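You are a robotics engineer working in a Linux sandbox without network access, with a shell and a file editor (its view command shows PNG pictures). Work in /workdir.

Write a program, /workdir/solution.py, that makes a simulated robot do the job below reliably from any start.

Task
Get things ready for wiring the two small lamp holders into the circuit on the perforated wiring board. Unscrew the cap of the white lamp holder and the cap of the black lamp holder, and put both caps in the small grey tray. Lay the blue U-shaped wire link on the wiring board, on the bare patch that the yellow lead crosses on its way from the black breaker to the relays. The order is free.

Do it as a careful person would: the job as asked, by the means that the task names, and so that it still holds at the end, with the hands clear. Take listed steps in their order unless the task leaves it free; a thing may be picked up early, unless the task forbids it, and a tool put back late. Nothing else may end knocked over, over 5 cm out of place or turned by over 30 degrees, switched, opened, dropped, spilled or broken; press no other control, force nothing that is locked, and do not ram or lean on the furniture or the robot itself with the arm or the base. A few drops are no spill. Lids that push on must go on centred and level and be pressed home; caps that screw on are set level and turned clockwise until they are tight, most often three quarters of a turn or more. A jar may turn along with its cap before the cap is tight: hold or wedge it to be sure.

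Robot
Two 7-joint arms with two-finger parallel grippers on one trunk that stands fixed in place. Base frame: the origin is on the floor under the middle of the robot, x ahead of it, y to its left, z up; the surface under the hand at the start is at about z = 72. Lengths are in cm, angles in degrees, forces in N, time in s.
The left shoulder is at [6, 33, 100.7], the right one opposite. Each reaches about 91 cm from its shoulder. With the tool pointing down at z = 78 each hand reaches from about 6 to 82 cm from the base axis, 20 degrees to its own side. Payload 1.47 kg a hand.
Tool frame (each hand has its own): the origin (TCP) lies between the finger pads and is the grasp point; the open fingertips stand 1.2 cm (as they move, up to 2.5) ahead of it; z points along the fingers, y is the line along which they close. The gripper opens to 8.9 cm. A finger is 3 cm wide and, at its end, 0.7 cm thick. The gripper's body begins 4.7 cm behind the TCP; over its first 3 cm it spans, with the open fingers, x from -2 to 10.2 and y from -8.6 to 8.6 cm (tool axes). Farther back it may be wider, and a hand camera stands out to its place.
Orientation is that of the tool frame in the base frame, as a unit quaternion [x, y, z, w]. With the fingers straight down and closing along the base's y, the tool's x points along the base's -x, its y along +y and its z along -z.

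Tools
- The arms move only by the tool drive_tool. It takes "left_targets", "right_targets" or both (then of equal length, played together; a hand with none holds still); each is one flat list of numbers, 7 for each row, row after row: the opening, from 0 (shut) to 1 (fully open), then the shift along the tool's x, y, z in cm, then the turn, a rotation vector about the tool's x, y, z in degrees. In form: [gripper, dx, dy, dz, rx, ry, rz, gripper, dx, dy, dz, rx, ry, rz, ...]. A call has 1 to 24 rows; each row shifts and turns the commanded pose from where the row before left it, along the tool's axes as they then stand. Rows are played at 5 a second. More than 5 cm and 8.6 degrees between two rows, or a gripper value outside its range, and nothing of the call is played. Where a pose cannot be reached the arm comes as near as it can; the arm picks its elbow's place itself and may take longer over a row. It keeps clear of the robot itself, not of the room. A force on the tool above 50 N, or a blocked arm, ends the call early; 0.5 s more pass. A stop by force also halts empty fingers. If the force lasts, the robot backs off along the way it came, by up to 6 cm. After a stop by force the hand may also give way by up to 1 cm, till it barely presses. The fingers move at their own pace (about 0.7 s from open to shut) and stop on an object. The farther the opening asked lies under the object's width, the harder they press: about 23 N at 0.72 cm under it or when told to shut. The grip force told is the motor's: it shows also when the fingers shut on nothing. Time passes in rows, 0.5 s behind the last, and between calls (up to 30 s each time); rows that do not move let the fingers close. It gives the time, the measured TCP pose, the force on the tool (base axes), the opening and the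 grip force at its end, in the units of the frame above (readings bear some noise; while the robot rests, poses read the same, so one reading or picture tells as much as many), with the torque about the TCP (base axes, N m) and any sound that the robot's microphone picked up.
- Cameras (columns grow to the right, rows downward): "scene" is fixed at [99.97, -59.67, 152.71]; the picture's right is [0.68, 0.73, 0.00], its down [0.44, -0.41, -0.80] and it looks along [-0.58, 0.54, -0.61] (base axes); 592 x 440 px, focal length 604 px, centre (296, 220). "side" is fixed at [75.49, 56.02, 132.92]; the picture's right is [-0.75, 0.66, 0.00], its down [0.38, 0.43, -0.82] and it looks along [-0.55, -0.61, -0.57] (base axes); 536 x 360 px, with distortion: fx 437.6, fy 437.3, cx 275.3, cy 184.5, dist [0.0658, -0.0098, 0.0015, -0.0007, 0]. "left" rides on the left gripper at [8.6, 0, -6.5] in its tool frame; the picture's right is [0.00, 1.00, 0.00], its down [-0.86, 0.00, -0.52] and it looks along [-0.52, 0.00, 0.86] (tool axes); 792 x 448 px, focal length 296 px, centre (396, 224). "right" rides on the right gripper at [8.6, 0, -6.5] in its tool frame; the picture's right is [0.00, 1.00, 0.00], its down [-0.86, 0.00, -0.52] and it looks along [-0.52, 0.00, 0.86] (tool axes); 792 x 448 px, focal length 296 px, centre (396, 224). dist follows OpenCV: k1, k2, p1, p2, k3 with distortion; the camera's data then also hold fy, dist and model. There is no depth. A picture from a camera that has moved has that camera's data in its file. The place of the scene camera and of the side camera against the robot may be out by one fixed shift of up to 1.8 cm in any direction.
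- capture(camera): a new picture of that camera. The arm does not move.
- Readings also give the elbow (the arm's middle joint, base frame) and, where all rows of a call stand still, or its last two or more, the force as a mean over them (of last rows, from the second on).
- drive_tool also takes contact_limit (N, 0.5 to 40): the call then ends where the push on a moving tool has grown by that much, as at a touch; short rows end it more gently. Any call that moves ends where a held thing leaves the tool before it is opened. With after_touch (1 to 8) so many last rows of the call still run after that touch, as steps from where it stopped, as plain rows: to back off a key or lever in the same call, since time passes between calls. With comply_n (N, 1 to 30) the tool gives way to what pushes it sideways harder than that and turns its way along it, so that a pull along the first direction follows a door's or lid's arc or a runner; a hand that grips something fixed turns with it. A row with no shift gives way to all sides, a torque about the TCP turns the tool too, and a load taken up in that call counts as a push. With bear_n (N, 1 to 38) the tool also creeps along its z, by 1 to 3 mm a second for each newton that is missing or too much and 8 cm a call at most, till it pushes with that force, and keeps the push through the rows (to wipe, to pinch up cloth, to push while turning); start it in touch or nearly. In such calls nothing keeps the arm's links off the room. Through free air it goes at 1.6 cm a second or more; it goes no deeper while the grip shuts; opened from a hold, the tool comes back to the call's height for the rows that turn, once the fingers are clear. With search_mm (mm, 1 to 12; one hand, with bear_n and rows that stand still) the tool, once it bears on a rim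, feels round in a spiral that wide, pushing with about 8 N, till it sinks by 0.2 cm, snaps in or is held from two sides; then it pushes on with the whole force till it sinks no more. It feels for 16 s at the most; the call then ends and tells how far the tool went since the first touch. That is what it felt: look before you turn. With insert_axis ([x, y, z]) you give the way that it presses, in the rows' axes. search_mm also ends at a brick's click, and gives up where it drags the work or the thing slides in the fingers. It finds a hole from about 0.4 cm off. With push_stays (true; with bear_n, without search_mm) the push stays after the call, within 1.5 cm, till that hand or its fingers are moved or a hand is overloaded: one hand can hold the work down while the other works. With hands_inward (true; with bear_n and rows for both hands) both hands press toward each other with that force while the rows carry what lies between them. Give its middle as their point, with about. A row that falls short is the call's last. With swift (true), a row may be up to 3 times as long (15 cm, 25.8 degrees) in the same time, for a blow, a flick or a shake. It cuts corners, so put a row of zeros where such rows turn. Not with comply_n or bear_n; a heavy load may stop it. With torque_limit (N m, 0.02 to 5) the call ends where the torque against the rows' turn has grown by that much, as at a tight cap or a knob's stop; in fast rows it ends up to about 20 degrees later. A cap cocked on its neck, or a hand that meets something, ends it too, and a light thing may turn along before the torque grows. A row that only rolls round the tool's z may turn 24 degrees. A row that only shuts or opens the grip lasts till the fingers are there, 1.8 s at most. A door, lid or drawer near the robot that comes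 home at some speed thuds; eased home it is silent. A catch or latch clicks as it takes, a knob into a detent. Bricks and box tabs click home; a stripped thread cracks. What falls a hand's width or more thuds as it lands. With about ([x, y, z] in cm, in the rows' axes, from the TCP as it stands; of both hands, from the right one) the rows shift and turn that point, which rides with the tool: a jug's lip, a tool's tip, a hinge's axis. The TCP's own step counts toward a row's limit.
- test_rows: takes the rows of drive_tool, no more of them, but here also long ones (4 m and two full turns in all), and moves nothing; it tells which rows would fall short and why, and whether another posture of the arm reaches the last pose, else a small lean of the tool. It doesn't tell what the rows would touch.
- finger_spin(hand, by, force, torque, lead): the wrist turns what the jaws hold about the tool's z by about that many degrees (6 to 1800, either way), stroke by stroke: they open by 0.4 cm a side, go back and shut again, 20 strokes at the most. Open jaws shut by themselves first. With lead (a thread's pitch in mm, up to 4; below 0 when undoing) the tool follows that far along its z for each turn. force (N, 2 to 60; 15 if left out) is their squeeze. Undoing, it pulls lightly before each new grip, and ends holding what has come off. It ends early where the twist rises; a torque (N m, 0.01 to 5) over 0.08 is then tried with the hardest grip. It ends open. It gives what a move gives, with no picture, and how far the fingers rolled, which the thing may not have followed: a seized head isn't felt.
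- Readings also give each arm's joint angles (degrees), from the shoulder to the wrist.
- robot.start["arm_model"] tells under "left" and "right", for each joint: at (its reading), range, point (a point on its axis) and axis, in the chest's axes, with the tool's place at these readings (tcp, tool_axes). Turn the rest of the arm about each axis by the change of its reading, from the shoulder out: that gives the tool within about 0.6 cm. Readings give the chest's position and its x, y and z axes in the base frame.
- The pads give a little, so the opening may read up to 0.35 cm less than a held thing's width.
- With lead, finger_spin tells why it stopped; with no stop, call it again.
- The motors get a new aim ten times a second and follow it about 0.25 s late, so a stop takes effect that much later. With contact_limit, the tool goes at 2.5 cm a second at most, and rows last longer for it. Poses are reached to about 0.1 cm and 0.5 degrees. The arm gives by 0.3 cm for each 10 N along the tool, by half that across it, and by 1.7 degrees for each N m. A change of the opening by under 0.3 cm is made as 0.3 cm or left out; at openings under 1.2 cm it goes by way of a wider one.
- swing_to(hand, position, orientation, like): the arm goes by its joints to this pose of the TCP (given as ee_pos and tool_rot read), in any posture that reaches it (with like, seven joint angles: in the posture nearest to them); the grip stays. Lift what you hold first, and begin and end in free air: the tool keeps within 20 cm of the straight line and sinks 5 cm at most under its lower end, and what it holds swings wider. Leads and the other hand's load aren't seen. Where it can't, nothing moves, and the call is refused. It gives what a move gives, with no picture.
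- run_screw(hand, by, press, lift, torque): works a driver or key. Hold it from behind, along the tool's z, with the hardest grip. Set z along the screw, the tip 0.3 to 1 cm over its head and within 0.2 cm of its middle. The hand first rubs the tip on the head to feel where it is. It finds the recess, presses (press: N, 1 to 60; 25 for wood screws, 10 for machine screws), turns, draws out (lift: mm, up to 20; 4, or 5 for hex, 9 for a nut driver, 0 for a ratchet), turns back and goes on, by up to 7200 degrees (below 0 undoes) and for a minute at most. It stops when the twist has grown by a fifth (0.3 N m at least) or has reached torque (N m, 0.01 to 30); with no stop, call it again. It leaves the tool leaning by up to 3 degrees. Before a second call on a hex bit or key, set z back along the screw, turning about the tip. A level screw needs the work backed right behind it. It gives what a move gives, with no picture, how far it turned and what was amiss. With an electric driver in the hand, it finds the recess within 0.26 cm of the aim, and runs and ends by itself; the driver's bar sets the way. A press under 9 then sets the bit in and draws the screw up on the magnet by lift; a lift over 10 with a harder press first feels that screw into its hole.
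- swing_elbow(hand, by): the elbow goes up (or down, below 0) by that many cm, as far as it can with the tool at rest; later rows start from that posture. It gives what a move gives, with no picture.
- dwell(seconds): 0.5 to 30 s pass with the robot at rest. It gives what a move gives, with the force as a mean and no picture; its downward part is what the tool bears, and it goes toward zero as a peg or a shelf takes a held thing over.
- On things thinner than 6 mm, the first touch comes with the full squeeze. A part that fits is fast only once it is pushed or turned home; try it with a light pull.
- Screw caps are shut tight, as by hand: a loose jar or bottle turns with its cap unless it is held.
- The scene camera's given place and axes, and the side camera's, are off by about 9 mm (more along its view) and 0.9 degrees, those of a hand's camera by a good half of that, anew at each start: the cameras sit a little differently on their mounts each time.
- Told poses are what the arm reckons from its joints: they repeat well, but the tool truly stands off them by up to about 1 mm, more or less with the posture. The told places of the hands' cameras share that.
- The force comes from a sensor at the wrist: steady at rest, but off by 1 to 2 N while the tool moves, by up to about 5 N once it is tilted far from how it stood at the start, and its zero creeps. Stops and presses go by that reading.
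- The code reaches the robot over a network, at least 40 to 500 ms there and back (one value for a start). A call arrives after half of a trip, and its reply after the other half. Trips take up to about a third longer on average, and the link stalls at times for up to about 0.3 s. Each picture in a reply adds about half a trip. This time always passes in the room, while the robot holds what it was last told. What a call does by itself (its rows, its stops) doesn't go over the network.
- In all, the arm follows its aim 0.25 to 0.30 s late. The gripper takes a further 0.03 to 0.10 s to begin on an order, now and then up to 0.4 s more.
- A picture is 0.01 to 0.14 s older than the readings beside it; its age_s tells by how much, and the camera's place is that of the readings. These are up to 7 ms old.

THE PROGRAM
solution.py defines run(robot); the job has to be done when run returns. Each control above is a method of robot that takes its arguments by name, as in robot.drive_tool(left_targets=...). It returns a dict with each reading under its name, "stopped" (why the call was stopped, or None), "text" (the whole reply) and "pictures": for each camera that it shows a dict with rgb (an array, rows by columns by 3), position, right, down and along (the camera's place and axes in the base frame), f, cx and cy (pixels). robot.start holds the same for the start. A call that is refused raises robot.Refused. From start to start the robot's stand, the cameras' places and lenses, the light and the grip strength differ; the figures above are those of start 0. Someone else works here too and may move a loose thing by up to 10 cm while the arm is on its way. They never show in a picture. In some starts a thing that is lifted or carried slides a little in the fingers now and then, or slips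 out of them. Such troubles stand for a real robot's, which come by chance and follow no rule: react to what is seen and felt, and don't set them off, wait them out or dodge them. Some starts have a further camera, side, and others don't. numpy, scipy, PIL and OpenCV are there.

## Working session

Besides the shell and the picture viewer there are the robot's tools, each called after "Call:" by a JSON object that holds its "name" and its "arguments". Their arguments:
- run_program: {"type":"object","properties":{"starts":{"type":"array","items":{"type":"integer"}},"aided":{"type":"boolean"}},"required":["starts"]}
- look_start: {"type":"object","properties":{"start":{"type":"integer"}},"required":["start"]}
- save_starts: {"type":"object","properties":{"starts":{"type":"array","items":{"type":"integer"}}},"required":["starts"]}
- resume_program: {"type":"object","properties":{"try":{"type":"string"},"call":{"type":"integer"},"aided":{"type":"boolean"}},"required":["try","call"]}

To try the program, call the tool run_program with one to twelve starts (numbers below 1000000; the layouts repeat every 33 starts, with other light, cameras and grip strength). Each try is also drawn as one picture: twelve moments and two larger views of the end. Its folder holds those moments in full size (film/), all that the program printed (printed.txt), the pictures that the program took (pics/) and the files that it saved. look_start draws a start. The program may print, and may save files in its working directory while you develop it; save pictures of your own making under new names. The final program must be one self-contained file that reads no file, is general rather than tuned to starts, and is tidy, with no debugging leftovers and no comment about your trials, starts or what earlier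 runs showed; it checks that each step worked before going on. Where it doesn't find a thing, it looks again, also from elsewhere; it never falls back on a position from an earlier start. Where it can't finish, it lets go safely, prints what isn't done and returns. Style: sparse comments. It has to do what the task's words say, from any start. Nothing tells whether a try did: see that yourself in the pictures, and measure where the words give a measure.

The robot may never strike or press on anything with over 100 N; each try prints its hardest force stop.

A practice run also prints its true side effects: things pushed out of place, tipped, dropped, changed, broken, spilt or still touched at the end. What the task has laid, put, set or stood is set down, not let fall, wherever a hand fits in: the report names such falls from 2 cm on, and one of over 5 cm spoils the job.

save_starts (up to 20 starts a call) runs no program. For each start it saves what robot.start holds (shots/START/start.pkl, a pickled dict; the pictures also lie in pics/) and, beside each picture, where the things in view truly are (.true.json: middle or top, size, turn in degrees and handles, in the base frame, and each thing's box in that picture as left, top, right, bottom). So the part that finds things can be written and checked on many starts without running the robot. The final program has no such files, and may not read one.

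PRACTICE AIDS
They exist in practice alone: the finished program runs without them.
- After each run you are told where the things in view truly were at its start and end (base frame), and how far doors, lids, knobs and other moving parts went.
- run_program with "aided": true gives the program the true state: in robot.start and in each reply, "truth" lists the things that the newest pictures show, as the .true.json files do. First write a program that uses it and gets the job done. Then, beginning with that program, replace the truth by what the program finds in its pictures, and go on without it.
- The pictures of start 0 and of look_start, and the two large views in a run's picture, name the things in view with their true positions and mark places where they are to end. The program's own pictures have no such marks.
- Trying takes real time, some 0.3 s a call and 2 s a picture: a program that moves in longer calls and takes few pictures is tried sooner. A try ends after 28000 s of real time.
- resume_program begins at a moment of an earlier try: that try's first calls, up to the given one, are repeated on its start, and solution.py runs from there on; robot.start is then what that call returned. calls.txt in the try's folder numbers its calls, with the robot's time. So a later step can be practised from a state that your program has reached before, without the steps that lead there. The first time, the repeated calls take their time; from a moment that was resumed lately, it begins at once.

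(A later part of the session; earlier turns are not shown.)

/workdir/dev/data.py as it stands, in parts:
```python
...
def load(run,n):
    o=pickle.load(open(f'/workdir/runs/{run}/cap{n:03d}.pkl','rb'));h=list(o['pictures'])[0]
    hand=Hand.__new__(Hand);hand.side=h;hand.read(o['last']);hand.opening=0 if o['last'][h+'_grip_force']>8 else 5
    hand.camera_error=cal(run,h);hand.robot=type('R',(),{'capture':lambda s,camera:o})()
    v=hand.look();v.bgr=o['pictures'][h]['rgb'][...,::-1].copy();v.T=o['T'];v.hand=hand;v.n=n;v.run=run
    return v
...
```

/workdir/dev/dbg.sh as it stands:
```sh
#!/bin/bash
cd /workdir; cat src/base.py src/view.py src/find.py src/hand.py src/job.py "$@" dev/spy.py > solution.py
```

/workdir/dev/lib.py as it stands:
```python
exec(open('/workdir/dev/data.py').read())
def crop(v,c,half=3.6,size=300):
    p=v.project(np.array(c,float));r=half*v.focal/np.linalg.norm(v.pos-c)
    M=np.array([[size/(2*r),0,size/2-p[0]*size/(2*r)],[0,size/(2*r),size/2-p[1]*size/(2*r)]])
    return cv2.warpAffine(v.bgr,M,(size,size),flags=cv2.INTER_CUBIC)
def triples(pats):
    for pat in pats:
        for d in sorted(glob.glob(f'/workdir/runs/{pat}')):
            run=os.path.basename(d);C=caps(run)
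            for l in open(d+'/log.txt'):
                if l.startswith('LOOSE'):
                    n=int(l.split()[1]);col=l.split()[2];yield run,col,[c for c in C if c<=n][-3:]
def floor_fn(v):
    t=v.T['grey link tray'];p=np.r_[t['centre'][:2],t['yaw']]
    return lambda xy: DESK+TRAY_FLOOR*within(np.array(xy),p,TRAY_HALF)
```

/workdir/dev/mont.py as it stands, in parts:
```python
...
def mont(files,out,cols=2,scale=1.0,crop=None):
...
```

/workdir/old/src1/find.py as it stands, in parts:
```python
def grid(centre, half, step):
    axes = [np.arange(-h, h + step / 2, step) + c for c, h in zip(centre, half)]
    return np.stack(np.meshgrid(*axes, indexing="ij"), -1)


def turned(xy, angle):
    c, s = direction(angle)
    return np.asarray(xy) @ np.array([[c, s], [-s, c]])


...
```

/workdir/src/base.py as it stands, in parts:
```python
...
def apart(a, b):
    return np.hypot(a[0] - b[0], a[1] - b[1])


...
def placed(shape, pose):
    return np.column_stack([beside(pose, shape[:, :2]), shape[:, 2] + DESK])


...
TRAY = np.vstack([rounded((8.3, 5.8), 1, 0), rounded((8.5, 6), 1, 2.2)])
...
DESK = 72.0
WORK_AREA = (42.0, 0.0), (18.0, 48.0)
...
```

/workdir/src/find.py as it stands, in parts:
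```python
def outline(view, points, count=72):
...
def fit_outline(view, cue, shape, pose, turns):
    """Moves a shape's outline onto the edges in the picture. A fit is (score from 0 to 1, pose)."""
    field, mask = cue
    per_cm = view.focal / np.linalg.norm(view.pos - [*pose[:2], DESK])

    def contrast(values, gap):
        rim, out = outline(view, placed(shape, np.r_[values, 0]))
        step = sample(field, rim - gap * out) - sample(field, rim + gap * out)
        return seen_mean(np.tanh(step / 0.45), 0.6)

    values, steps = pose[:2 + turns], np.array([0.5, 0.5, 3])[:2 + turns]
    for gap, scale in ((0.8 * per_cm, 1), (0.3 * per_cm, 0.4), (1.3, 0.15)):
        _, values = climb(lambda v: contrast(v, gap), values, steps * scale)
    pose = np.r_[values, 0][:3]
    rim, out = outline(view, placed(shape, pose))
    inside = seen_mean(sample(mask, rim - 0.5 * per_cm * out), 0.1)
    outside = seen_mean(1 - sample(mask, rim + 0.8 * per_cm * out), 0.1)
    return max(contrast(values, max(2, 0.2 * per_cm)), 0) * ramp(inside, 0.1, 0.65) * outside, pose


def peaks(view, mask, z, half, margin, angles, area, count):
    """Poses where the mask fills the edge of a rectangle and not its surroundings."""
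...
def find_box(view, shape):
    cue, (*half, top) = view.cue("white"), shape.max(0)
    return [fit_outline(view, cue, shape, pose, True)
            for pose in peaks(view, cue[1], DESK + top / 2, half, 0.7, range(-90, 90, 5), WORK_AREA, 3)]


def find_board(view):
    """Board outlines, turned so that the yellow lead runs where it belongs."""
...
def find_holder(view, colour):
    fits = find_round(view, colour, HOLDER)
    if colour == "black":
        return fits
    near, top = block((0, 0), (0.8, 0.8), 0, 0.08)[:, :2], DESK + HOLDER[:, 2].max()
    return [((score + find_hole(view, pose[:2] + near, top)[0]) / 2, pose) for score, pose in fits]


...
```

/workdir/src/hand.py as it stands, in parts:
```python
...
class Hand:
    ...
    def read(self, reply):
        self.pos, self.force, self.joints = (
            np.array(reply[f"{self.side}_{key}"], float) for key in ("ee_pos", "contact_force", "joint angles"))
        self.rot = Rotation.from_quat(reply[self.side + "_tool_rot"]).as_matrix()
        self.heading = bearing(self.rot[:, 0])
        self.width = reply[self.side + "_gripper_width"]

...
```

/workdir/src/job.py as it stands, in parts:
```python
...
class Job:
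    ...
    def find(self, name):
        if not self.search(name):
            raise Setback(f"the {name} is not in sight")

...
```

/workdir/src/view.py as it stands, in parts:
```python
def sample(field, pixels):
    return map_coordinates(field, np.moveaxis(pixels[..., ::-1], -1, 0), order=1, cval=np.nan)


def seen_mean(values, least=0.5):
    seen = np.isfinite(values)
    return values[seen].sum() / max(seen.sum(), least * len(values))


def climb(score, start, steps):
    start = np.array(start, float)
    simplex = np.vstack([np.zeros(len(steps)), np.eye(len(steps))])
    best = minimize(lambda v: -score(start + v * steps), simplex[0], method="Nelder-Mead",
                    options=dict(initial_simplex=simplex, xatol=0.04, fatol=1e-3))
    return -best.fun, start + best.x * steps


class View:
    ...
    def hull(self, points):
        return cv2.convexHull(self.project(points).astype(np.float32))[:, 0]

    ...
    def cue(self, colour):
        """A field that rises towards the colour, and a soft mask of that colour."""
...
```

View /workdir/viz/t1.png

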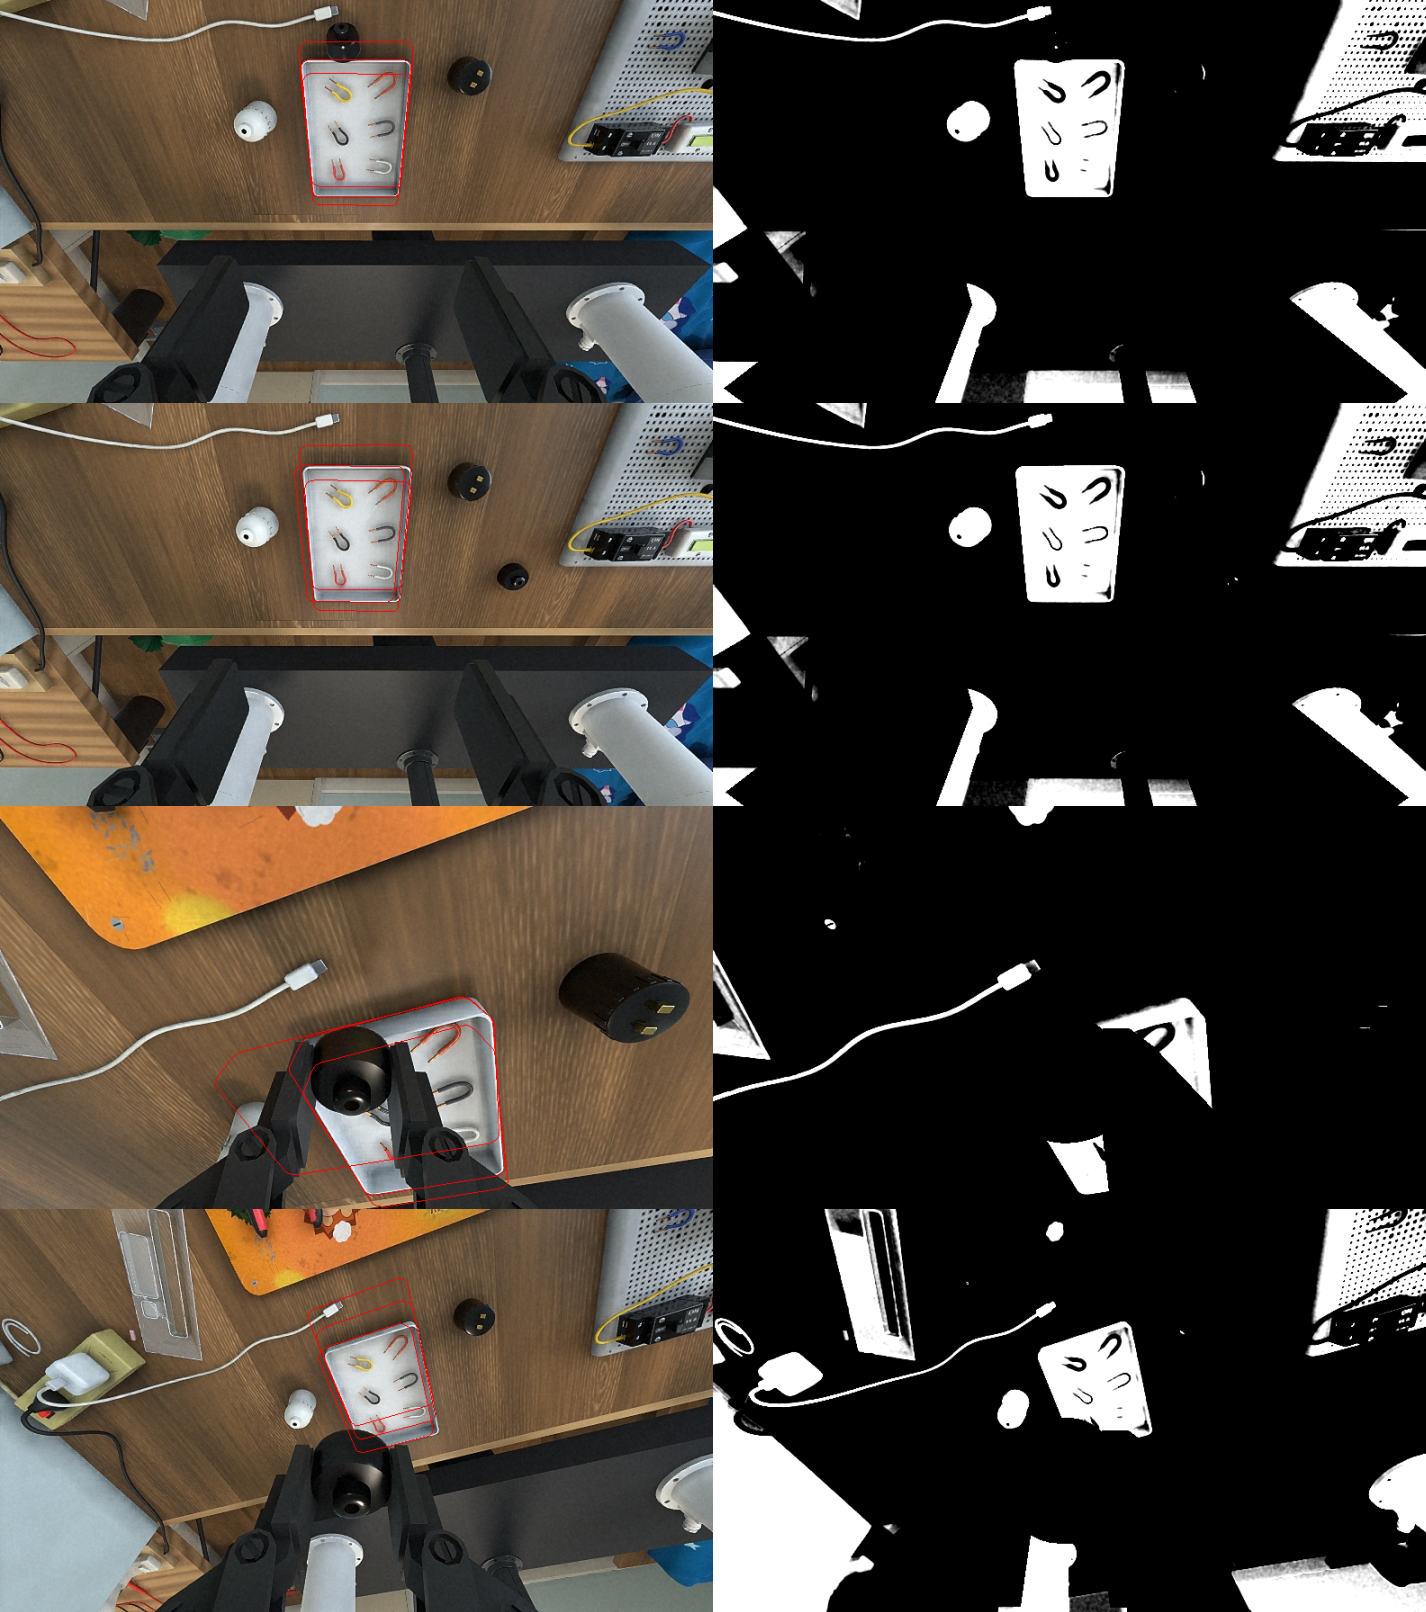

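```bash
cd /workdir && cat > /tmp/v2.py <<'E'
exec(open('/workdir/dev/lib.py').read())
for n in (216,246,193):
    v=load('024_start11',n);cue=v.cue('white');field,mask=cue
    P=list(peaks(v, cue[1], DESK + 1.1, TRAY.max(0)[:2], 0.7, range(-90, 90, 5), WORK_AREA, 3));print(n,P)
    pose=P[0];per_cm = v.focal / np.linalg.norm(v.pos - [*pose[:2], DESK])
    def contrast(values, gap):
        rim, out = outline(v, placed(TRAY, np.r_[values, 0]))
        step = sample(field, rim - gap * out) - sample(field, rim + gap * out)
        return seen_mean(np.tanh(step / 0.45), 0.6)
    for gap in (0.8*per_cm,0.3*per_cm,1.3):
        print(round(gap,1),[round(contrast([37.85,y,0],gap),2) for y in np.arange(12,14.6,0.2)])
E
python3 /tmp/v2.py | sed 's/np.float64//g'; ls -d runs/0{15,16,17,18,19,20,21,22,23,24}_* | wc -l; ls runs/0{15,16,17,18,19,20,21,22,23,24}_*/cap*.pkl | wc -l; cat dev/stat.py; df -h /workdir | tail -1
```

```text
216 [array([37.51, 13.51,  0.  ]), array([35.01, 13.51,  0.  ]), array([40.01, 12.51,  0.  ])]
6.6 [(0.38), (0.4), (0.82), (0.99), (0.99), (0.98), (0.98), (0.99), (0.99), (0.96), (0.45), (0.38), (0.45)]
2.5 [(0.35), (0.32), (0.32), (0.33), (0.65), (0.98), (0.99), (0.83), (0.2), (0.33), (0.48), (0.48), (0.39)]
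1.3 [(0.33), (0.3), (0.3), (0.32), (0.33), (0.89), (0.96), (0.38), (0.18), (0.3), (0.45), (0.39), (0.33)]
246 [array([37.51, 13.51,  0.  ]), array([35.01, 13.51,  0.  ]), array([40.01, 13.01,  0.  ])]
6.6 [(0.38), (0.38), (0.8), (0.99), (0.99), (0.98), (0.98), (0.99), (0.99), (0.97), (0.48), (0.36), (0.45)]
2.5 [(0.35), (0.33), (0.33), (0.33), (0.62), (0.99), (0.99), (0.88), (0.24), (0.34), (0.49), (0.51), (0.41)]
1.3 [(0.36), (0.32), (0.32), (0.35), (0.35), (0.9), (0.99), (0.47), (0.22), (0.31), (0.48), (0.43), (0.36)]
193 [array([38.51, 13.51,  0.  ]), array([41.01, 13.01,  0.  ]), array([43.51, 13.01,  0.  ])]
6.1 [(0.37), (0.42), (0.83), (0.99), (0.98), (0.98), (0.98), (0.99), (0.97), (0.88), (0.4), (0.32), (0.44)]
2.3 [(0.33), (0.32), (0.36), (0.34), (0.65), (0.98), (0.96), (0.71), (0.19), (0.39), (0.51), (0.43), (0.27)]
1.3 [(0.27), (0.29), (0.31), (0.28), (0.34), (0.85), (0.89), (0.29), (0.1), (0.36), (0.44), (0.3), (0.23)]
49
4171
import sys,glob,numpy as np,re
from collections import defaultdict
S=defaultdict(list)
for pat in sys.argv[1:]:
  for d in sorted(glob.glob(f'/workdir/runs/{pat}_start*'),key=lambda d:int(d.split('start')[1])):
    L=open(d+'/log.txt').read().splitlines();E={}
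    for l in L:
        if l.startswith('SIGHT'):
            _,name,sc,rest=l.split('|');S[name.strip()].append([float(x) for x in sc.split()])
        if l.startswith('END'):
            m=re.match(r'END (.*) \[(.*)\] (\S+) (\S+)',l);E[m[1]]=(np.array(eval(m[2])),m[3],m[4])
    t=E['grey link tray'][0];g=E['free corner of the practice board'][0];f=lambda k,o:f"{np.round(E[k][0]-o*[1,1,0],1)}t{E[k][2]}" if k in E else None
    tz=[abs(float(l.split('Tz')[1].split()[0])) for l in L if 'Tz' in l]
    print(d.split('/')[-1],'B',f('black holder cap',t),'W',f('white holder cap',t),'link',f('blue wire link',g),'yaws',E['black lamp holder'][1],E['white lamp holder'][1],'body',[round(float(l.split()[2]),2) for l in L if l.startswith('BODY')],'Tz',max(tz),open(d+'/printed.txt').read().strip().splitlines()[-1][:40])
for k,a in S.items():
    a=np.array(a);g=a[a[:,0]>0,0];print(f'{k:22s} n{len(a)} thr {a[0,2]} true pct',np.percentile(g,[0,5,25,50]).round(2) if len(g) else None,'zero',(a[:,0]==0).sum(),'false top',np.sort(a[:,1])[-3:],'false wins',((a[:,1]>=a[:,2])&(a[:,1]>a[:,0])).sum())
/dev/vda        252G  9.0G   73G  11% /ls: cannot access 'runs/022_*/cap*.pkl': No such file or directory
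```

```bash
cd /workdir && cp src/find.py old/find_v7.py && python3 - <<'E'
s=open('src/find.py').read()
old=s[s.index("    def contrast(values, gap):"):s.index("    pose = np.r_[values, 0][:3]")]
new='''    def contrast(values, gaps):
        rim, out = outline(view, placed(shape, np.r_[values, 0]))
        across = np.multiply.outer(gaps, out)
        step = sample(field, rim - across) - sample(field, rim + across)
        return seen_mean(np.tanh(step.ravel() / 0.45), 0.6)

    values, steps = pose[:2 + turns], np.array([0.5, 0.5, 3])[:2 + turns]
    for gaps, scale in ((np.linspace(0.8, 0.35, 4) * per_cm, 1), (0.3 * per_cm, 0.4), (1.3, 0.15)):
        _, values = climb(lambda v: contrast(v, gaps), values, steps * scale)
'''
open('src/find.py','w').write(s.replace(old,new))
E
cat > dev/cmp.py <<'E'
exec(open('/workdir/dev/lib.py').read())
import random
NEW=fit_outline
g=dict(globals());exec(open(sys.argv[1]).read(),g);OLD=g['fit_outline']
part=int(sys.argv[2])
TRUE={'tray':'grey link tray','board':'free corner of the practice board','black holder':'black lamp holder','white holder':'white lamp holder'}
items=[]
for d in sorted(glob.glob('/workdir/runs/0[12]*_start*')):
    run=os.path.basename(d)
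    if int(run[:3])<16 or not os.path.exists(d+'/log.txt'): continue
    for l in open(d+'/log.txt'):
        if l.startswith('SIGHT'):
            a=l.split('|');name=a[1].strip();n=int(a[0].split()[1]);sc=[float(x) for x in a[2].split()]
            if name in TRUE and sc[0]>0 and os.path.exists(f'{d}/cap{n:03d}.pkl'): items.append((run,n,name,sc[0]))
random.seed(1);random.shuffle(items)
sel=[]
for name in TRUE:
    a=[i for i in items if i[2]==name];sel+=a[:120]+[i for i in a[120:] if i[3]<0.8][:60]
sel.sort();out=[]
for run,n,name,s0 in sel[part::2]:
    v=load(run,n);t=v.T[TRUE[name]];c=np.array(t.get('centre',t.get('top')))[:2]
    if name=='board': c=c-turned((2.5,7),t['yaw']+90)
    row=[run,n,name,v.hand.pos,c]
    for F in (OLD,NEW):
        fit_outline=F;t0=time.time()
        fits=find_box(v,TRAY) if name=='tray' else find_board(v) if name=='board' else find_holder(v,name.split()[0])
        good=max([f for f in fits if apart(f[1],c)<1.5],key=lambda f:f[0],default=(0,np.r_[c,0]));bad=max([f[0] for f in fits if apart(f[1],c)>=1.5],default=0)
        row+=[(good[0],apart(good[1],c),bad,time.time()-t0)]
    out.append(row)
pickle.dump(out,open(f'/tmp/cmp{part}.pkl','wb'))
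E
(OMP_NUM_THREADS=1 python3 dev/cmp.py old/find_v7.py 0 & OMP_NUM_THREADS=1 python3 dev/cmp.py old/find_v7.py 1; wait)
cat > dev/cmp2.py <<'E'
import pickle,numpy as np
np.set_printoptions(precision=2,suppress=True,linewidth=200)
R=pickle.load(open('/tmp/cmp0.pkl','rb'))+pickle.load(open('/tmp/cmp1.pkl','rb'))
for name,thr in (('tray',.8),('board',.7),('black holder',.66),('white holder',.66)):
    r=[x for x in R if x[2]==name]
    for k in (5,6):
        a=np.array([x[k] for x in r]);ok=a[:,0]>=thr
        print(name,'old' if k==5 else 'new',len(a),'pass',ok.sum(),'err',np.percentile(a[ok,1],[50,95,100]),'false',np.sort(a[:,2])[-3:],'t',a[:,3].mean().round(2))
    for x in r:
        if (x[5][0]>=thr)!=(x[6][0]>=thr): print('   ',x[0],x[1],x[3],x[4],np.array(x[5]),np.array(x[6]))
E
python3 dev/cmp2.py
```

```text
tray old 180 pass 121 err [0.24 0.55 0.6 ] false [0.67 0.67 0.67] t 0.13
tray new 180 pass 137 err [0.22 0.55 0.6 ] false [0.67 0.67 0.67] t 0.13
    016_start19 208 [ 39.97  12.86 100.08] [38. 13.] [0.33 0.79 0.45 0.13] [1.   0.18 0.39 0.14]
    016_start19 232 [ 39.89  12.94 100.03] [38. 13.] [0.32 0.83 0.45 0.13] [1.   0.18 0.45 0.14]
    016_start19 290 [39.94 12.92 99.99] [38. 13.] [0.34 0.81 0.46 0.12] [1.   0.17 0.37 0.13]
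    018_start4 589 [35.95  7.83 88.02] [38.  8.] [0.46 0.73 0.4  0.12] [0.94 0.15 0.27 0.12]
    018_start4 1366 [35.95  7.92 88.05] [38.  8.] [0.47 0.71 0.39 0.13] [0.94 0.17 0.27 0.13]
    019_start5 149 [36.24 12.98 88.01] [38. 13.] [0.36 1.07 0.58 0.13] [1.   0.12 0.58 0.13]
    021_start2 467 [ 39.79  13.13 100.08] [38. 13.] [0.39 1.47 0.51 0.13] [1.   0.35 0.51 0.12]
    021_start4 374 [35.92  7.81 88.03] [38.  8.] [1.   0.15 0.27 0.13] [0.47 0.65 0.45 0.14]
    021_start8 736 [39.82 13.06 99.98] [37.7 12.9] [0.34 1.07 0.45 0.13] [1.   0.27 0.44 0.13]
    021_start8 750 [39.84 12.46 99.95] [37.7 12.9] [0.4  1.3  0.39 0.13] [1.   0.25 0.42 0.13]
    024_start11 205 [47.61 14.5  99.93] [38. 13.] [0.32 0.99 0.38 0.13] [1.   0.17 0.38 0.13]
    016_start19 134 [ 40.01  12.85 100.03] [38. 13.] [0.33 0.8  0.43 0.13] [1.   0.18 0.45 0.13]
    016_start19 146 [ 39.9   12.95 100.01] [38. 13.] [0.34 0.83 0.45 0.13] [1.   0.18 0.43 0.12]
    016_start19 348 [39.93 13.03 99.97] [38. 13.] [0.55 0.63 0.36 0.14] [1.   0.16 0.42 0.14]
    018_start4 1758 [39.96 30.03 99.98] [38.  8.] [0.96 0.13 0.25 0.12] [0.51 0.64 0.25 0.12]
    019_start4 723 [36.    7.82 88.03] [38.  8.] [1.   0.14 0.63 0.13] [0.48 0.69 0.58 0.13]
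    021_start4 700 [35.97  7.86 88.04] [38.  8.] [0.99 0.14 0.42 0.13] [0.48 0.72 0.44 0.13]
    021_start5 472 [36.25 12.97 88.05] [38. 13.] [0.35 1.11 0.58 0.14] [1.   0.15 0.58 0.13]
    021_start8 740 [43.95 12.02 99.99] [37.7 12.9] [0.39 1.02 0.34 0.14] [0.99 0.35 0.42 0.13]
    021_start8 795 [43.92 11.94 99.9 ] [37.7 12.9] [0.39 0.97 0.41 0.13] [0.99 0.36 0.41 0.12]
    024_start11 193 [47.66 14.39 99.97] [38. 13.] [0.3  0.97 0.4  0.13] [0.99 0.15 0.4  0.13]
    024_start11 199 [ 47.73  14.32 100.01] [38. 13.] [0.31 1.01 0.38 0.13] [1.   0.14 0.39 0.13]
    024_start11 246 [ 39.9   13.18 100.03] [38. 13.] [0.37 1.04 0.46 0.13] [1.   0.2  0.46 0.13]
    024_start5 195 [ 40.18  13.02 100.07] [38. 13.] [0.48 0.71 0.5  0.14] [1.   0.14 0.5  0.13]
board old 180 pass 72 err [0.21 0.47 0.88] false [0.5  0.5  0.53] t 0.15
board new 180 pass 72 err [0.21 0.46 0.88] false [0.5  0.5  0.54] t 0.15
    018_start6 6 [43.95 12.03 99.97] [ 44. -22.] [0.68 0.35 0.24 0.15] [0.75 0.36 0.3  0.15]
    018_start3 379 [40.04 -3.95 99.99] [ 44. -22.] [0.7  0.19 0.   0.14] [0.7  0.17 0.   0.14]
black holder old 180 pass 35 err [0.22 0.46 0.58] false [0.61 0.62 0.67] t 0.11
black holder new 180 pass 35 err [0.22 0.46 0.58] false [0.61 0.61 0.62] t 0.11
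white holder old 180 pass 60 err [0.31 0.59 0.71] false [0.43 0.44 0.54] t 0.17
white holder new 180 pass 60 err [0.31 0.58 0.71] false [0.45 0.53 0.54] t 0.17
```

```bash
cd /workdir && cat > /tmp/v2.py <<'E'
exec(open('/workdir/dev/lib.py').read())
R=pickle.load(open('/tmp/cmp0.pkl','rb'))+pickle.load(open('/tmp/cmp1.pkl','rb'))
for x in R:
    if x[2]=='tray' and x[6][0]<0.8: print(x[0],x[1],x[3],x[4],np.array(x[5]),np.array(x[6]))
for run,n in (('021_start4',374),('018_start4',1758)):
    v=load(run,n);cue=v.cue('white');field,mask=cue
    P=list(peaks(v, cue[1], DESK + 1.1, TRAY.max(0)[:2], 0.7, range(-90, 90, 5), WORK_AREA, 3));print(n,P,find_box(v,TRAY))
    pose=P[0];per_cm = v.focal / np.linalg.norm(v.pos - [*pose[:2], DESK])
    def contrast(values, gaps):
        rim, out = outline(v, placed(TRAY, np.r_[values, 0]))
        across = np.multiply.outer(gaps, out)
        step = sample(field, rim - across) - sample(field, rim + across)
        return seen_mean(np.tanh(step.ravel() / 0.45), 0.6)
    for gap in (np.linspace(0.8, 0.35, 4)*per_cm,0.3*per_cm,1.3):
        print(np.array([contrast([37.9,y,0],gap) for y in np.arange(7,9.6,0.2)]))
        print('x',np.array([contrast([x,8.1,0],gap) for x in np.arange(36.8,39.2,0.2)]))
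E
python3 /tmp/v2.py | sed 's/np.float64//g'
```

```text
018_start4 332 [ 39.93 -36.04 100.03] [38.  8.] [0.7  0.27 0.38 0.13] [0.7  0.27 0.38 0.12]
018_start4 700 [ 40.08 -35.94  99.97] [38.  8.] [0.67 0.31 0.42 0.13] [0.66 0.25 0.42 0.13]
018_start4 868 [ 40.02 -36.01  99.94] [38.  8.] [0.7  0.29 0.42 0.12] [0.68 0.3  0.4  0.12]
018_start4 906 [ 39.93 -36.14  99.96] [38.  8.] [0.65 0.29 0.43 0.14] [0.65 0.29 0.41 0.13]
018_start4 965 [ 40.05 -35.94 100.01] [38.  8.] [0.67 0.24 0.4  0.13] [0.67 0.24 0.4  0.13]
018_start4 1137 [ 40.03 -35.97  99.99] [38.  8.] [0.59 0.16 0.38 0.13] [0.58 0.18 0.38 0.13]
018_start4 1223 [ 39.95 -36.03 100.01] [38.  8.] [0.69 0.25 0.42 0.13] [0.69 0.25 0.42 0.12]
018_start4 1645 [ 40.06 -35.96 100.01] [38.  8.] [0.63 0.32 0.42 0.13] [0.63 0.32 0.42 0.13]
018_start4 1729 [ 39.93 -36.06 100.01] [38.  8.] [0.69 0.25 0.42 0.13] [0.69 0.24 0.42 0.13]
019_start5 512 [36.   13.15 88.  ] [37.9 13.1] [0.51 0.47 0.65 0.14] [0.51 0.47 0.65 0.13]
019_start5 553 [36.08 13.16 88.04] [37.9 13.1] [0.53 0.48 0.67 0.14] [0.53 0.48 0.67 0.13]
019_start5 594 [36.03 13.13 88.04] [37.9 13.1] [0.11 1.23 0.65 0.13] [0.51 0.49 0.65 0.13]
019_start5 688 [36.   13.16 87.95] [37.9 13.1] [0.5  0.5  0.65 0.13] [0.5  0.51 0.63 0.13]
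019_start5 696 [36.05 13.14 87.93] [37.9 13.1] [0.5  0.5  0.65 0.13] [0.5  0.5  0.66 0.13]
019_start5 737 [36.15 13.05 88.08] [37.9 13.1] [0.53 0.47 0.67 0.14] [0.53 0.47 0.67 0.14]
019_start5 778 [36.07 13.06 88.03] [37.9 13.1] [0.54 0.47 0.63 0.13] [0.54 0.47 0.66 0.14]
019_start5 983 [35.99 13.13 88.01] [37.9 13.1] [0.51 0.46 0.66 0.14] [0.51 0.46 0.65 0.14]
021_start4 374 [35.92  7.81 88.03] [38.  8.] [1.   0.15 0.27 0.13] [0.47 0.65 0.45 0.14]
024_start11 197 [47.67 14.45 79.68] [38. 13.] [0.72 0.2  0.44 0.14] [0.72 0.2  0.45 0.14]
018_start4 210 [ 40.02 -36.01  99.99] [38.  8.] [0.68 0.29 0.38 0.12] [0.68 0.21 0.38 0.14]
018_start4 248 [ 40.08 -35.92  99.93] [38.  8.] [0.65 0.29 0.37 0.12] [0.65 0.28 0.37 0.12]
018_start4 378 [ 40.08 -35.98 100.01] [38.  8.] [0.71 0.31 0.39 0.13] [0.71 0.31 0.39 0.12]
018_start4 435 [ 39.93 -36.07  99.96] [38.  8.] [0.67 0.25 0.39 0.13] [0.67 0.26 0.39 0.12]
018_start4 473 [ 40.03 -36.09 100.03] [38.  8.] [0.71 0.27 0.41 0.12] [0.71 0.27 0.4  0.12]
018_start4 616 [ 39.96 -35.94 100.03] [38.  8.] [0.64 0.27 0.42 0.13] [0.69 0.29 0.42 0.13]
018_start4 654 [ 40.04 -35.97  99.98] [38.  8.] [0.71 0.28 0.42 0.13] [0.71 0.27 0.42 0.12]
018_start4 784 [ 40.04 -36.05 100.06] [38.  8.] [0.68 0.25 0.43 0.13] [0.67 0.25 0.43 0.13]
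018_start4 822 [ 39.98 -35.97  99.93] [38.  8.] [0.64 0.24 0.43 0.13] [0.65 0.24 0.43 0.14]
018_start4 1261 [ 40.02 -35.96  99.98] [38.  8.] [0.65 0.26 0.41 0.13] [0.66 0.25 0.4  0.13]
018_start4 1347 [ 40.03 -36.   100.  ] [38.  8.] [0.6  0.09 0.4  0.12] [0.6  0.09 0.39 0.13]
018_start4 1561 [ 40.   -36.07  99.94] [38.  8.] [0.66 0.23 0.4  0.13] [0.66 0.27 0.4  0.14]
018_start4 1683 [ 40.05 -36.01  99.97] [38.  8.] [0.67 0.25 0.39 0.13] [0.67 0.26 0.4  0.12]
018_start4 1758 [39.96 30.03 99.98] [38.  8.] [0.96 0.13 0.25 0.12] [0.51 0.64 0.25 0.12]
018_start4 1767 [ 40.02 -35.94  99.97] [38.  8.] [0.7  0.29 0.4  0.13] [0.7  0.28 0.4  0.12]
019_start4 723 [36.    7.82 88.03] [38.  8.] [1.   0.14 0.63 0.13] [0.48 0.69 0.58 0.13]
019_start5 471 [36.1  13.18 87.99] [37.9 13.1] [0.5  0.48 0.63 0.13] [0.5  0.48 0.66 0.12]
019_start5 635 [36.03 13.15 88.07] [37.9 13.1] [0.12 1.14 0.64 0.13] [0.5  0.48 0.65 0.13]
019_start5 860 [36.11 13.12 88.04] [37.9 13.1] [0.52 0.48 0.67 0.13] [0.52 0.48 0.67 0.14]
019_start5 901 [36.16 13.08 88.04] [37.9 13.1] [0.53 0.47 0.67 0.13] [0.53 0.47 0.67 0.14]
019_start5 1024 [36.   13.11 87.98] [37.9 13.1] [0.11 1.11 0.62 0.13] [0.5  0.49 0.64 0.13]
021_start4 608 [35.94  7.88 88.07] [38.  8.] [0.48 0.73 0.43 0.14] [0.48 0.73 0.44 0.13]
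021_start4 700 [35.97  7.86 88.04] [38.  8.] [0.99 0.14 0.42 0.13] [0.48 0.72 0.44 0.13]
024_start10 306 [47.92  7.38 79.6 ] [38.  8.] [0.66 0.13 0.05 0.16] [0.66 0.14 0.05 0.14]
374 [array([37.01,  8.51,  0.  ]), array([34.51,  8.51,  0.  ]), array([ 35.51,   6.01, -90.  ])] [((0.4680857062339782), array([37.36,  7.88,  0.01])), ((0.4478632806654916), array([36.  ,  7.84, -0.19])), ((0.2703333114263977), array([ 35.5 ,   5.32, -88.31]))]
[0.12 0.32 0.72 0.99 0.99 0.99 0.82 0.39 0.11 0.16 0.27 0.27 0.22]
x [0.63 0.72 0.74 0.61 0.75 0.96 0.98 0.97 0.95 0.86 0.79 0.71 0.66]
[ 0.08  0.06  0.13  0.92  1.    0.99  0.14 -0.13  0.04  0.32  0.35  0.24  0.15]
x [0.52 0.53 0.57 0.55 0.42 0.82 0.85 0.83 0.67 0.52 0.52 0.51 0.53]
[ 0.15  0.14  0.11  0.27  0.98  0.66 -0.01  0.02  0.09  0.27  0.23  0.17  0.17]
x [-0.09 -0.08 -0.07 -0.07 -0.21  0.16  0.04 -0.11 -0.16 -0.18 -0.18 -0.17 -0.16]
1758 [array([37.01,  7.01,  0.  ]), array([37.51,  9.51, 20.  ]), array([39.51,  7.01,  0.  ])] [((0.5147409703034023), array([37.36,  7.94,  0.12])), ((0.12129830097899102), array([37.72,  9.81, 18.5 ])), ((0.24695556940827654), array([39.8 ,  7.93, -0.6 ]))]
[0.59 0.67 0.81 0.93 0.96 0.93 0.87 0.6  0.26 0.08 0.05 0.07 0.14]
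x [0.58 0.69 0.65 0.6  0.75 0.89 0.91 0.84 0.59 0.45 0.42 0.42 0.45]
[0.59 0.61 0.59 0.79 0.97 0.98 0.77 0.24 0.19 0.18 0.16 0.15 0.19]
x [0.51 0.55 0.64 0.61 0.52 0.92 0.92 0.55 0.41 0.42 0.43 0.44 0.47]
[0.56 0.57 0.51 0.58 0.91 0.95 0.52 0.26 0.25 0.24 0.22 0.21 0.23]
x [0.43 0.45 0.5  0.56 0.43 0.83 0.79 0.43 0.36 0.36 0.37 0.39 0.41]
```

```bash
cd /workdir && python3 - <<'E'
s=open('src/find.py').read()
old=s[s.index("    values, steps = pose[:2 + turns]"):s.index("    pose = np.r_[values, 0][:3]")]
new='''    wide = np.linspace(0.8, 0.35, 4) * per_cm
    values = max(grid(pose, (1.2, 1.2, 0), 0.3).reshape(-1, 3), key=lambda v: contrast(v, wide))[:2 + turns]
    for gaps, scale in ((wide, 0.6), (0.3 * per_cm, 0.4), (1.3, 0.15)):
        _, values = climb(lambda v: contrast(v, gaps), values, scale * np.array([0.5, 0.5, 3])[:2 + turns])
'''
open('src/find.py','w').write(s.replace(old,new))
E
(OMP_NUM_THREADS=1 python3 dev/cmp.py old/find_v7.py 0 & OMP_NUM_THREADS=1 python3 dev/cmp.py old/find_v7.py 1; wait); python3 dev/cmp2.py
cat > /tmp/v1.py <<'E'
exec(open('/workdir/dev/lib.py').read())
ims=[]
for run,n in (('019_start5',512),('024_start10',306)):
    v=load(run,n)
    fits=find_box(v,TRAY);print(n,[(round(s,2),p) for s,p in fits])
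    im=v.bgr.copy()
    for s,p in fits[:1]:
        cv2.polylines(im,[np.int32(v.hull(placed(TRAY,p)))],True,(0,0,255),1)
    m=np.nan_to_num(v.cue('white')[1],nan=0.5)
    ims+=[im,cv2.cvtColor(np.uint8(m*255),cv2.COLOR_GRAY2BGR)]
mont(ims,'viz/t1.png',2,0.9)
E
python3 /tmp/v1.py
```

```text
tray old 180 pass 121 err [0.24 0.55 0.6 ] false [0.67 0.67 0.67] t 0.14
tray new 180 pass 155 err [0.19 0.55 0.6 ] false [0.67 0.67 0.68] t 0.16
    016_start19 208 [ 39.97  12.86 100.08] [38. 13.] [0.33 0.79 0.45 0.23] [1.   0.18 0.42 0.17]
    016_start19 232 [ 39.89  12.94 100.03] [38. 13.] [0.32 0.83 0.45 0.14] [1.   0.18 0.43 0.16]
    016_start19 290 [39.94 12.92 99.99] [38. 13.] [0.34 0.81 0.46 0.12] [1.   0.18 0.42 0.16]
    018_start4 589 [35.95  7.83 88.02] [38.  8.] [0.46 0.73 0.4  0.14] [0.94 0.15 0.4  0.18]
    018_start4 1366 [35.95  7.92 88.05] [38.  8.] [0.47 0.71 0.39 0.14] [0.94 0.17 0.41 0.17]
    019_start5 149 [36.24 12.98 88.01] [38. 13.] [0.36 1.07 0.58 0.15] [1.   0.12 0.38 0.17]
    019_start5 512 [36.   13.15 88.  ] [37.9 13.1] [0.51 0.47 0.65 0.15] [0.94 0.14 0.68 0.19]
    019_start5 553 [36.08 13.16 88.04] [37.9 13.1] [0.53 0.48 0.67 0.14] [0.94 0.15 0.66 0.17]
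    019_start5 594 [36.03 13.13 88.04] [37.9 13.1] [0.11 1.23 0.65 0.14] [0.94 0.14 0.63 0.18]
    019_start5 688 [36.   13.16 87.95] [37.9 13.1] [0.5  0.5  0.65 0.14] [0.94 0.12 0.65 0.17]
    019_start5 696 [36.05 13.14 87.93] [37.9 13.1] [0.5  0.5  0.65 0.14] [0.94 0.14 0.64 0.17]
    019_start5 737 [36.15 13.05 88.08] [37.9 13.1] [0.53 0.47 0.67 0.14] [0.94 0.16 0.67 0.18]
    019_start5 778 [36.07 13.06 88.03] [37.9 13.1] [0.54 0.47 0.63 0.15] [0.94 0.15 0.66 0.18]
    019_start5 983 [35.99 13.13 88.01] [37.9 13.1] [0.51 0.46 0.66 0.14] [0.94 0.14 0.64 0.17]
    021_start2 467 [ 39.79  13.13 100.08] [38. 13.] [0.39 1.47 0.51 0.14] [1.   0.35 0.51 0.18]
    021_start8 736 [39.82 13.06 99.98] [37.7 12.9] [0.34 1.07 0.45 0.14] [1.   0.27 0.43 0.18]
    021_start8 750 [39.84 12.46 99.95] [37.7 12.9] [0.4  1.3  0.39 0.15] [1.   0.26 0.42 0.18]
    024_start11 205 [47.61 14.5  99.93] [38. 13.] [0.32 0.99 0.38 0.13] [1.   0.16 0.41 0.16]
    016_start19 134 [ 40.01  12.85 100.03] [38. 13.] [0.33 0.8  0.43 0.13] [1.   0.18 0.42 0.15]
    016_start19 146 [ 39.9   12.95 100.01] [38. 13.] [0.34 0.83 0.45 0.14] [1.   0.18 0.43 0.15]
    016_start19 348 [39.93 13.03 99.97] [38. 13.] [0.55 0.63 0.36 0.14] [1.   0.16 0.43 0.16]
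    019_start5 471 [36.1  13.18 87.99] [37.9 13.1] [0.5  0.48 0.63 0.14] [0.94 0.15 0.67 0.18]
    019_start5 635 [36.03 13.15 88.07] [37.9 13.1] [0.12 1.14 0.64 0.14] [0.94 0.14 0.66 0.17]
    019_start5 860 [36.11 13.12 88.04] [37.9 13.1] [0.52 0.48 0.67 0.15] [0.94 0.18 0.64 0.19]
    019_start5 901 [36.16 13.08 88.04] [37.9 13.1] [0.53 0.47 0.67 0.14] [0.94 0.15 0.67 0.17]
    019_start5 1024 [36.   13.11 87.98] [37.9 13.1] [0.11 1.11 0.62 0.14] [0.94 0.14 0.63 0.18]
    021_start4 608 [35.94  7.88 88.07] [38.  8.] [0.48 0.73 0.43 0.15] [0.99 0.15 0.42 0.17]
    021_start5 472 [36.25 12.97 88.05] [38. 13.] [0.35 1.11 0.58 0.15] [1.   0.15 0.41 0.17]
    021_start8 740 [43.95 12.02 99.99] [37.7 12.9] [0.39 1.02 0.34 0.15] [0.99 0.35 0.39 0.17]
    021_start8 795 [43.92 11.94 99.9 ] [37.7 12.9] [0.39 0.97 0.41 0.14] [0.99 0.36 0.41 0.18]
    024_start11 193 [47.66 14.39 99.97] [38. 13.] [0.3  0.97 0.4  0.13] [0.99 0.15 0.4  0.15]
    024_start11 199 [ 47.73  14.32 100.01] [38. 13.] [0.31 1.01 0.38 0.13] [1.   0.14 0.4  0.15]
    024_start11 246 [ 39.9   13.18 100.03] [38. 13.] [0.37 1.04 0.46 0.13] [1.   0.2  0.46 0.15]
    024_start5 195 [ 40.18  13.02 100.07] [38. 13.] [0.48 0.71 0.5  0.14] [1.   0.13 0.5  0.15]
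board old 180 pass 72 err [0.21 0.47 0.88] false [0.5  0.5  0.53] t 0.16
board new 180 pass 70 err [0.21 0.47 0.88] false [0.5 0.5 0.5] t 0.18
    018_start3 379 [40.04 -3.95 99.99] [ 44. -22.] [0.7  0.19 0.   0.15] [0.69 0.28 0.   0.18]
    018_start3 1017 [ 39.96  -4.07 100.1 ] [ 44. -22.] [0.71 0.37 0.   0.16] [0.7  0.28 0.   0.19]
black holder old 180 pass 35 err [0.22 0.46 0.58] false [0.61 0.62 0.67] t 0.12
black holder new 180 pass 35 err [0.22 0.47 0.58] false [0.62 0.62 0.67] t 0.2
white holder old 180 pass 60 err [0.31 0.59 0.71] false [0.43 0.44 0.54] t 0.18
white holder new 180 pass 60 err [0.31 0.59 0.71] false [0.45 0.53 0.53] t 0.26
512 [(np.float64(0.94), array([38.02, 13.18,  0.14])), (np.float64(0.68), array([40.74, 13.17, -0.65])), (np.float64(0.45), array([33.79, 13.15,  0.99]))]
306 [(np.float64(0.0), array([ 42.89, -27.71, -91.95])), (np.float64(0.01), array([ 47.83, -25.21,   0.96])), (np.float64(0.66), array([37.98,  7.92, -0.42]))]
```

View /workdir/viz/t1.png

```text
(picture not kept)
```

```bash
cd /workdir && sed -n 12,42p src/find.py && cat runs/024_start9/printed.txt && grep -n "DROPPED\|LOOSE\|MOVED\|BODY" runs/024_start9/log.txt | cut -c1-230
```

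```text
def fit_outline(view, cue, shape, pose, turns):
    """Moves a shape's outline onto the edges in the picture. A fit is (score from 0 to 1, pose)."""
    field, mask = cue
    per_cm = view.focal / np.linalg.norm(view.pos - [*pose[:2], DESK])

    def contrast(values, gaps):
        rim, out = outline(view, placed(shape, np.r_[values, 0]))
        across = np.multiply.outer(gaps, out)
        step = sample(field, rim - across) - sample(field, rim + across)
        return seen_mean(np.tanh(step.ravel() / 0.45), 0.6)

    wide = np.linspace(0.8, 0.35, 4) * per_cm
    values = max(grid(pose, (1.2, 1.2, 0), 0.3).reshape(-1, 3), key=lambda v: contrast(v, wide))[:2 + turns]
    for gaps, scale in ((wide, 0.6), (0.3 * per_cm, 0.4), (1.3, 0.15)):
        _, values = climb(lambda v: contrast(v, gaps), values, scale * np.array([0.5, 0.5, 3])[:2 + turns])
    pose = np.r_[values, 0][:3]
    rim, out = outline(view, placed(shape, pose))
    inside = seen_mean(sample(mask, rim - 0.5 * per_cm * out), 0.1)
    outside = seen_mean(1 - sample(mask, rim + 0.8 * per_cm * out), 0.1)
    return max(contrast(values, max(2, 0.2 * per_cm)), 0) * ramp(inside, 0.1, 0.65) * outside, pose


def peaks(view, mask, z, half, margin, angles, area, count):
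    """Poses where the mask fills the edge of a rectangle and not its surroundings."""
    xy = grid(area[0], np.add(area[1], max(half) + 4), 0.5)
    plan = np.nan_to_num(view.plan(mask, xy, z) - 0.5)
    offsets = grid((0, 0), [np.ceil(np.hypot(*half) + margin + 2)] * 2, 0.5)
    replies = []
    for angle in angles:
        edge = (np.abs(turned(offsets, -angle)) - half).max(-1)
PLAN {'black': [0], 'white': [0], 'link': [12]}
Setback: harness drop
Setback: harness drop
Setback: the fingers closed to 0.0 cm
Setback: harness drop
Done.
60:MOVED call 39 blue wire link [41.5, 1.0, 75.1]->[41.5, 0.8, 72.1] yaw 52.0->51.0 tilt 0 L [30.0, 37.94, 103.01] R [41.34, 0.6, 77.52]
63:DROPPED 40 link at [41.34  0.59 77.52] -> {'name': 'blue wire link', 'centre': [41.5, 0.8, 72.1], 'size': [3.3, 1.6, 0.3], 'yaw': 51.0, 'tilt': 0, 'foot_top_z': [72.0, 72.3]}
257:MOVED call 202 black holder cap [45.2, 5.0, 78.2]->[45.3, 4.6, 76.8] yaw -165.0->-157.0 tilt 0 L [45.2, 5.03, 79.63] R [30.02, -38.06, 103.09]
260:DROPPED 203 black at [45.28  4.97 79.88] -> {'name': 'black holder cap', 'centre': [45.1, 4.7, 76.8], 'size': [3.5, 3.3, 2.7], 'yaw': -159.0, 'tilt': 0, 'foot_top_z': [75.5, 78.2]}
282:LOOSE 223 black spot [45.1  5.1] s 0.23 pose [ 43.4   3.1 180. ] tilt 138 | true [45.0, 4.8, 76.8] t0
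331:MOVED call 265 black holder cap [45.8, 6.3, 76.8]->[48.4, 11.0, 73.6] yaw 44.0->-19.0 tilt 97 L [45.71, 6.33, 79.65] R [30.04, -38.0, 102.98]
356:LOOSE 288 black spot [45.1  5.1] s 0.71 pose [ 48.5  10.9 240. ] tilt 90 | true [48.4, 11.0, 73.6] t97
364:LOOSE 298 black spot [48.5 10.9] s 0.64 pose [ 48.6  11.  240. ] tilt 90 | true [48.4, 11.0, 73.6] t97
396:LOOSE 328 black spot [34.  -4.2] s 0.80 pose [ 33.4  -3.3 200. ] tilt 90 | true [33.4, -3.2, 73.7] t90
409:MOVED call 340 black holder cap [32.6, -4.2, 74.8]->[32.9, -4.3, 73.3] yaw -126.0->-127.0 tilt 0 L [33.97, -4.16, 74.44] R [30.06, -37.96, 102.97]
431:LOOSE 360 black spot [34.  -4.2] s 0.94 pose [33.  -4.3  0. ] tilt 0 | true [32.9, -4.3, 73.3] t0
582:MOVED call 499 white holder cap [40.2, 30.1, 78.2]->[40.0, 30.0, 77.1] yaw -131.0->-130.0 tilt 0 L [40.22, 30.04, 79.68] R [30.06, -37.95, 103.05]
585:DROPPED 500 white at [40.32 30.02 80.09] -> {'name': 'white holder cap', 'centre': [40.3, 30.0, 77.2], 'size': [3.5, 3.3, 2.7], 'yaw': -131.0, 'tilt': 2, 'foot_top_z': [75.8, 78.6]}
607:LOOSE 520 white spot [40.2 30.1] s 0.38 pose [ 41.8  22.2 140. ] tilt 122 | true [40.4, 30.0, 77.1] t0
712:BODY white 0.7759993912337663
```

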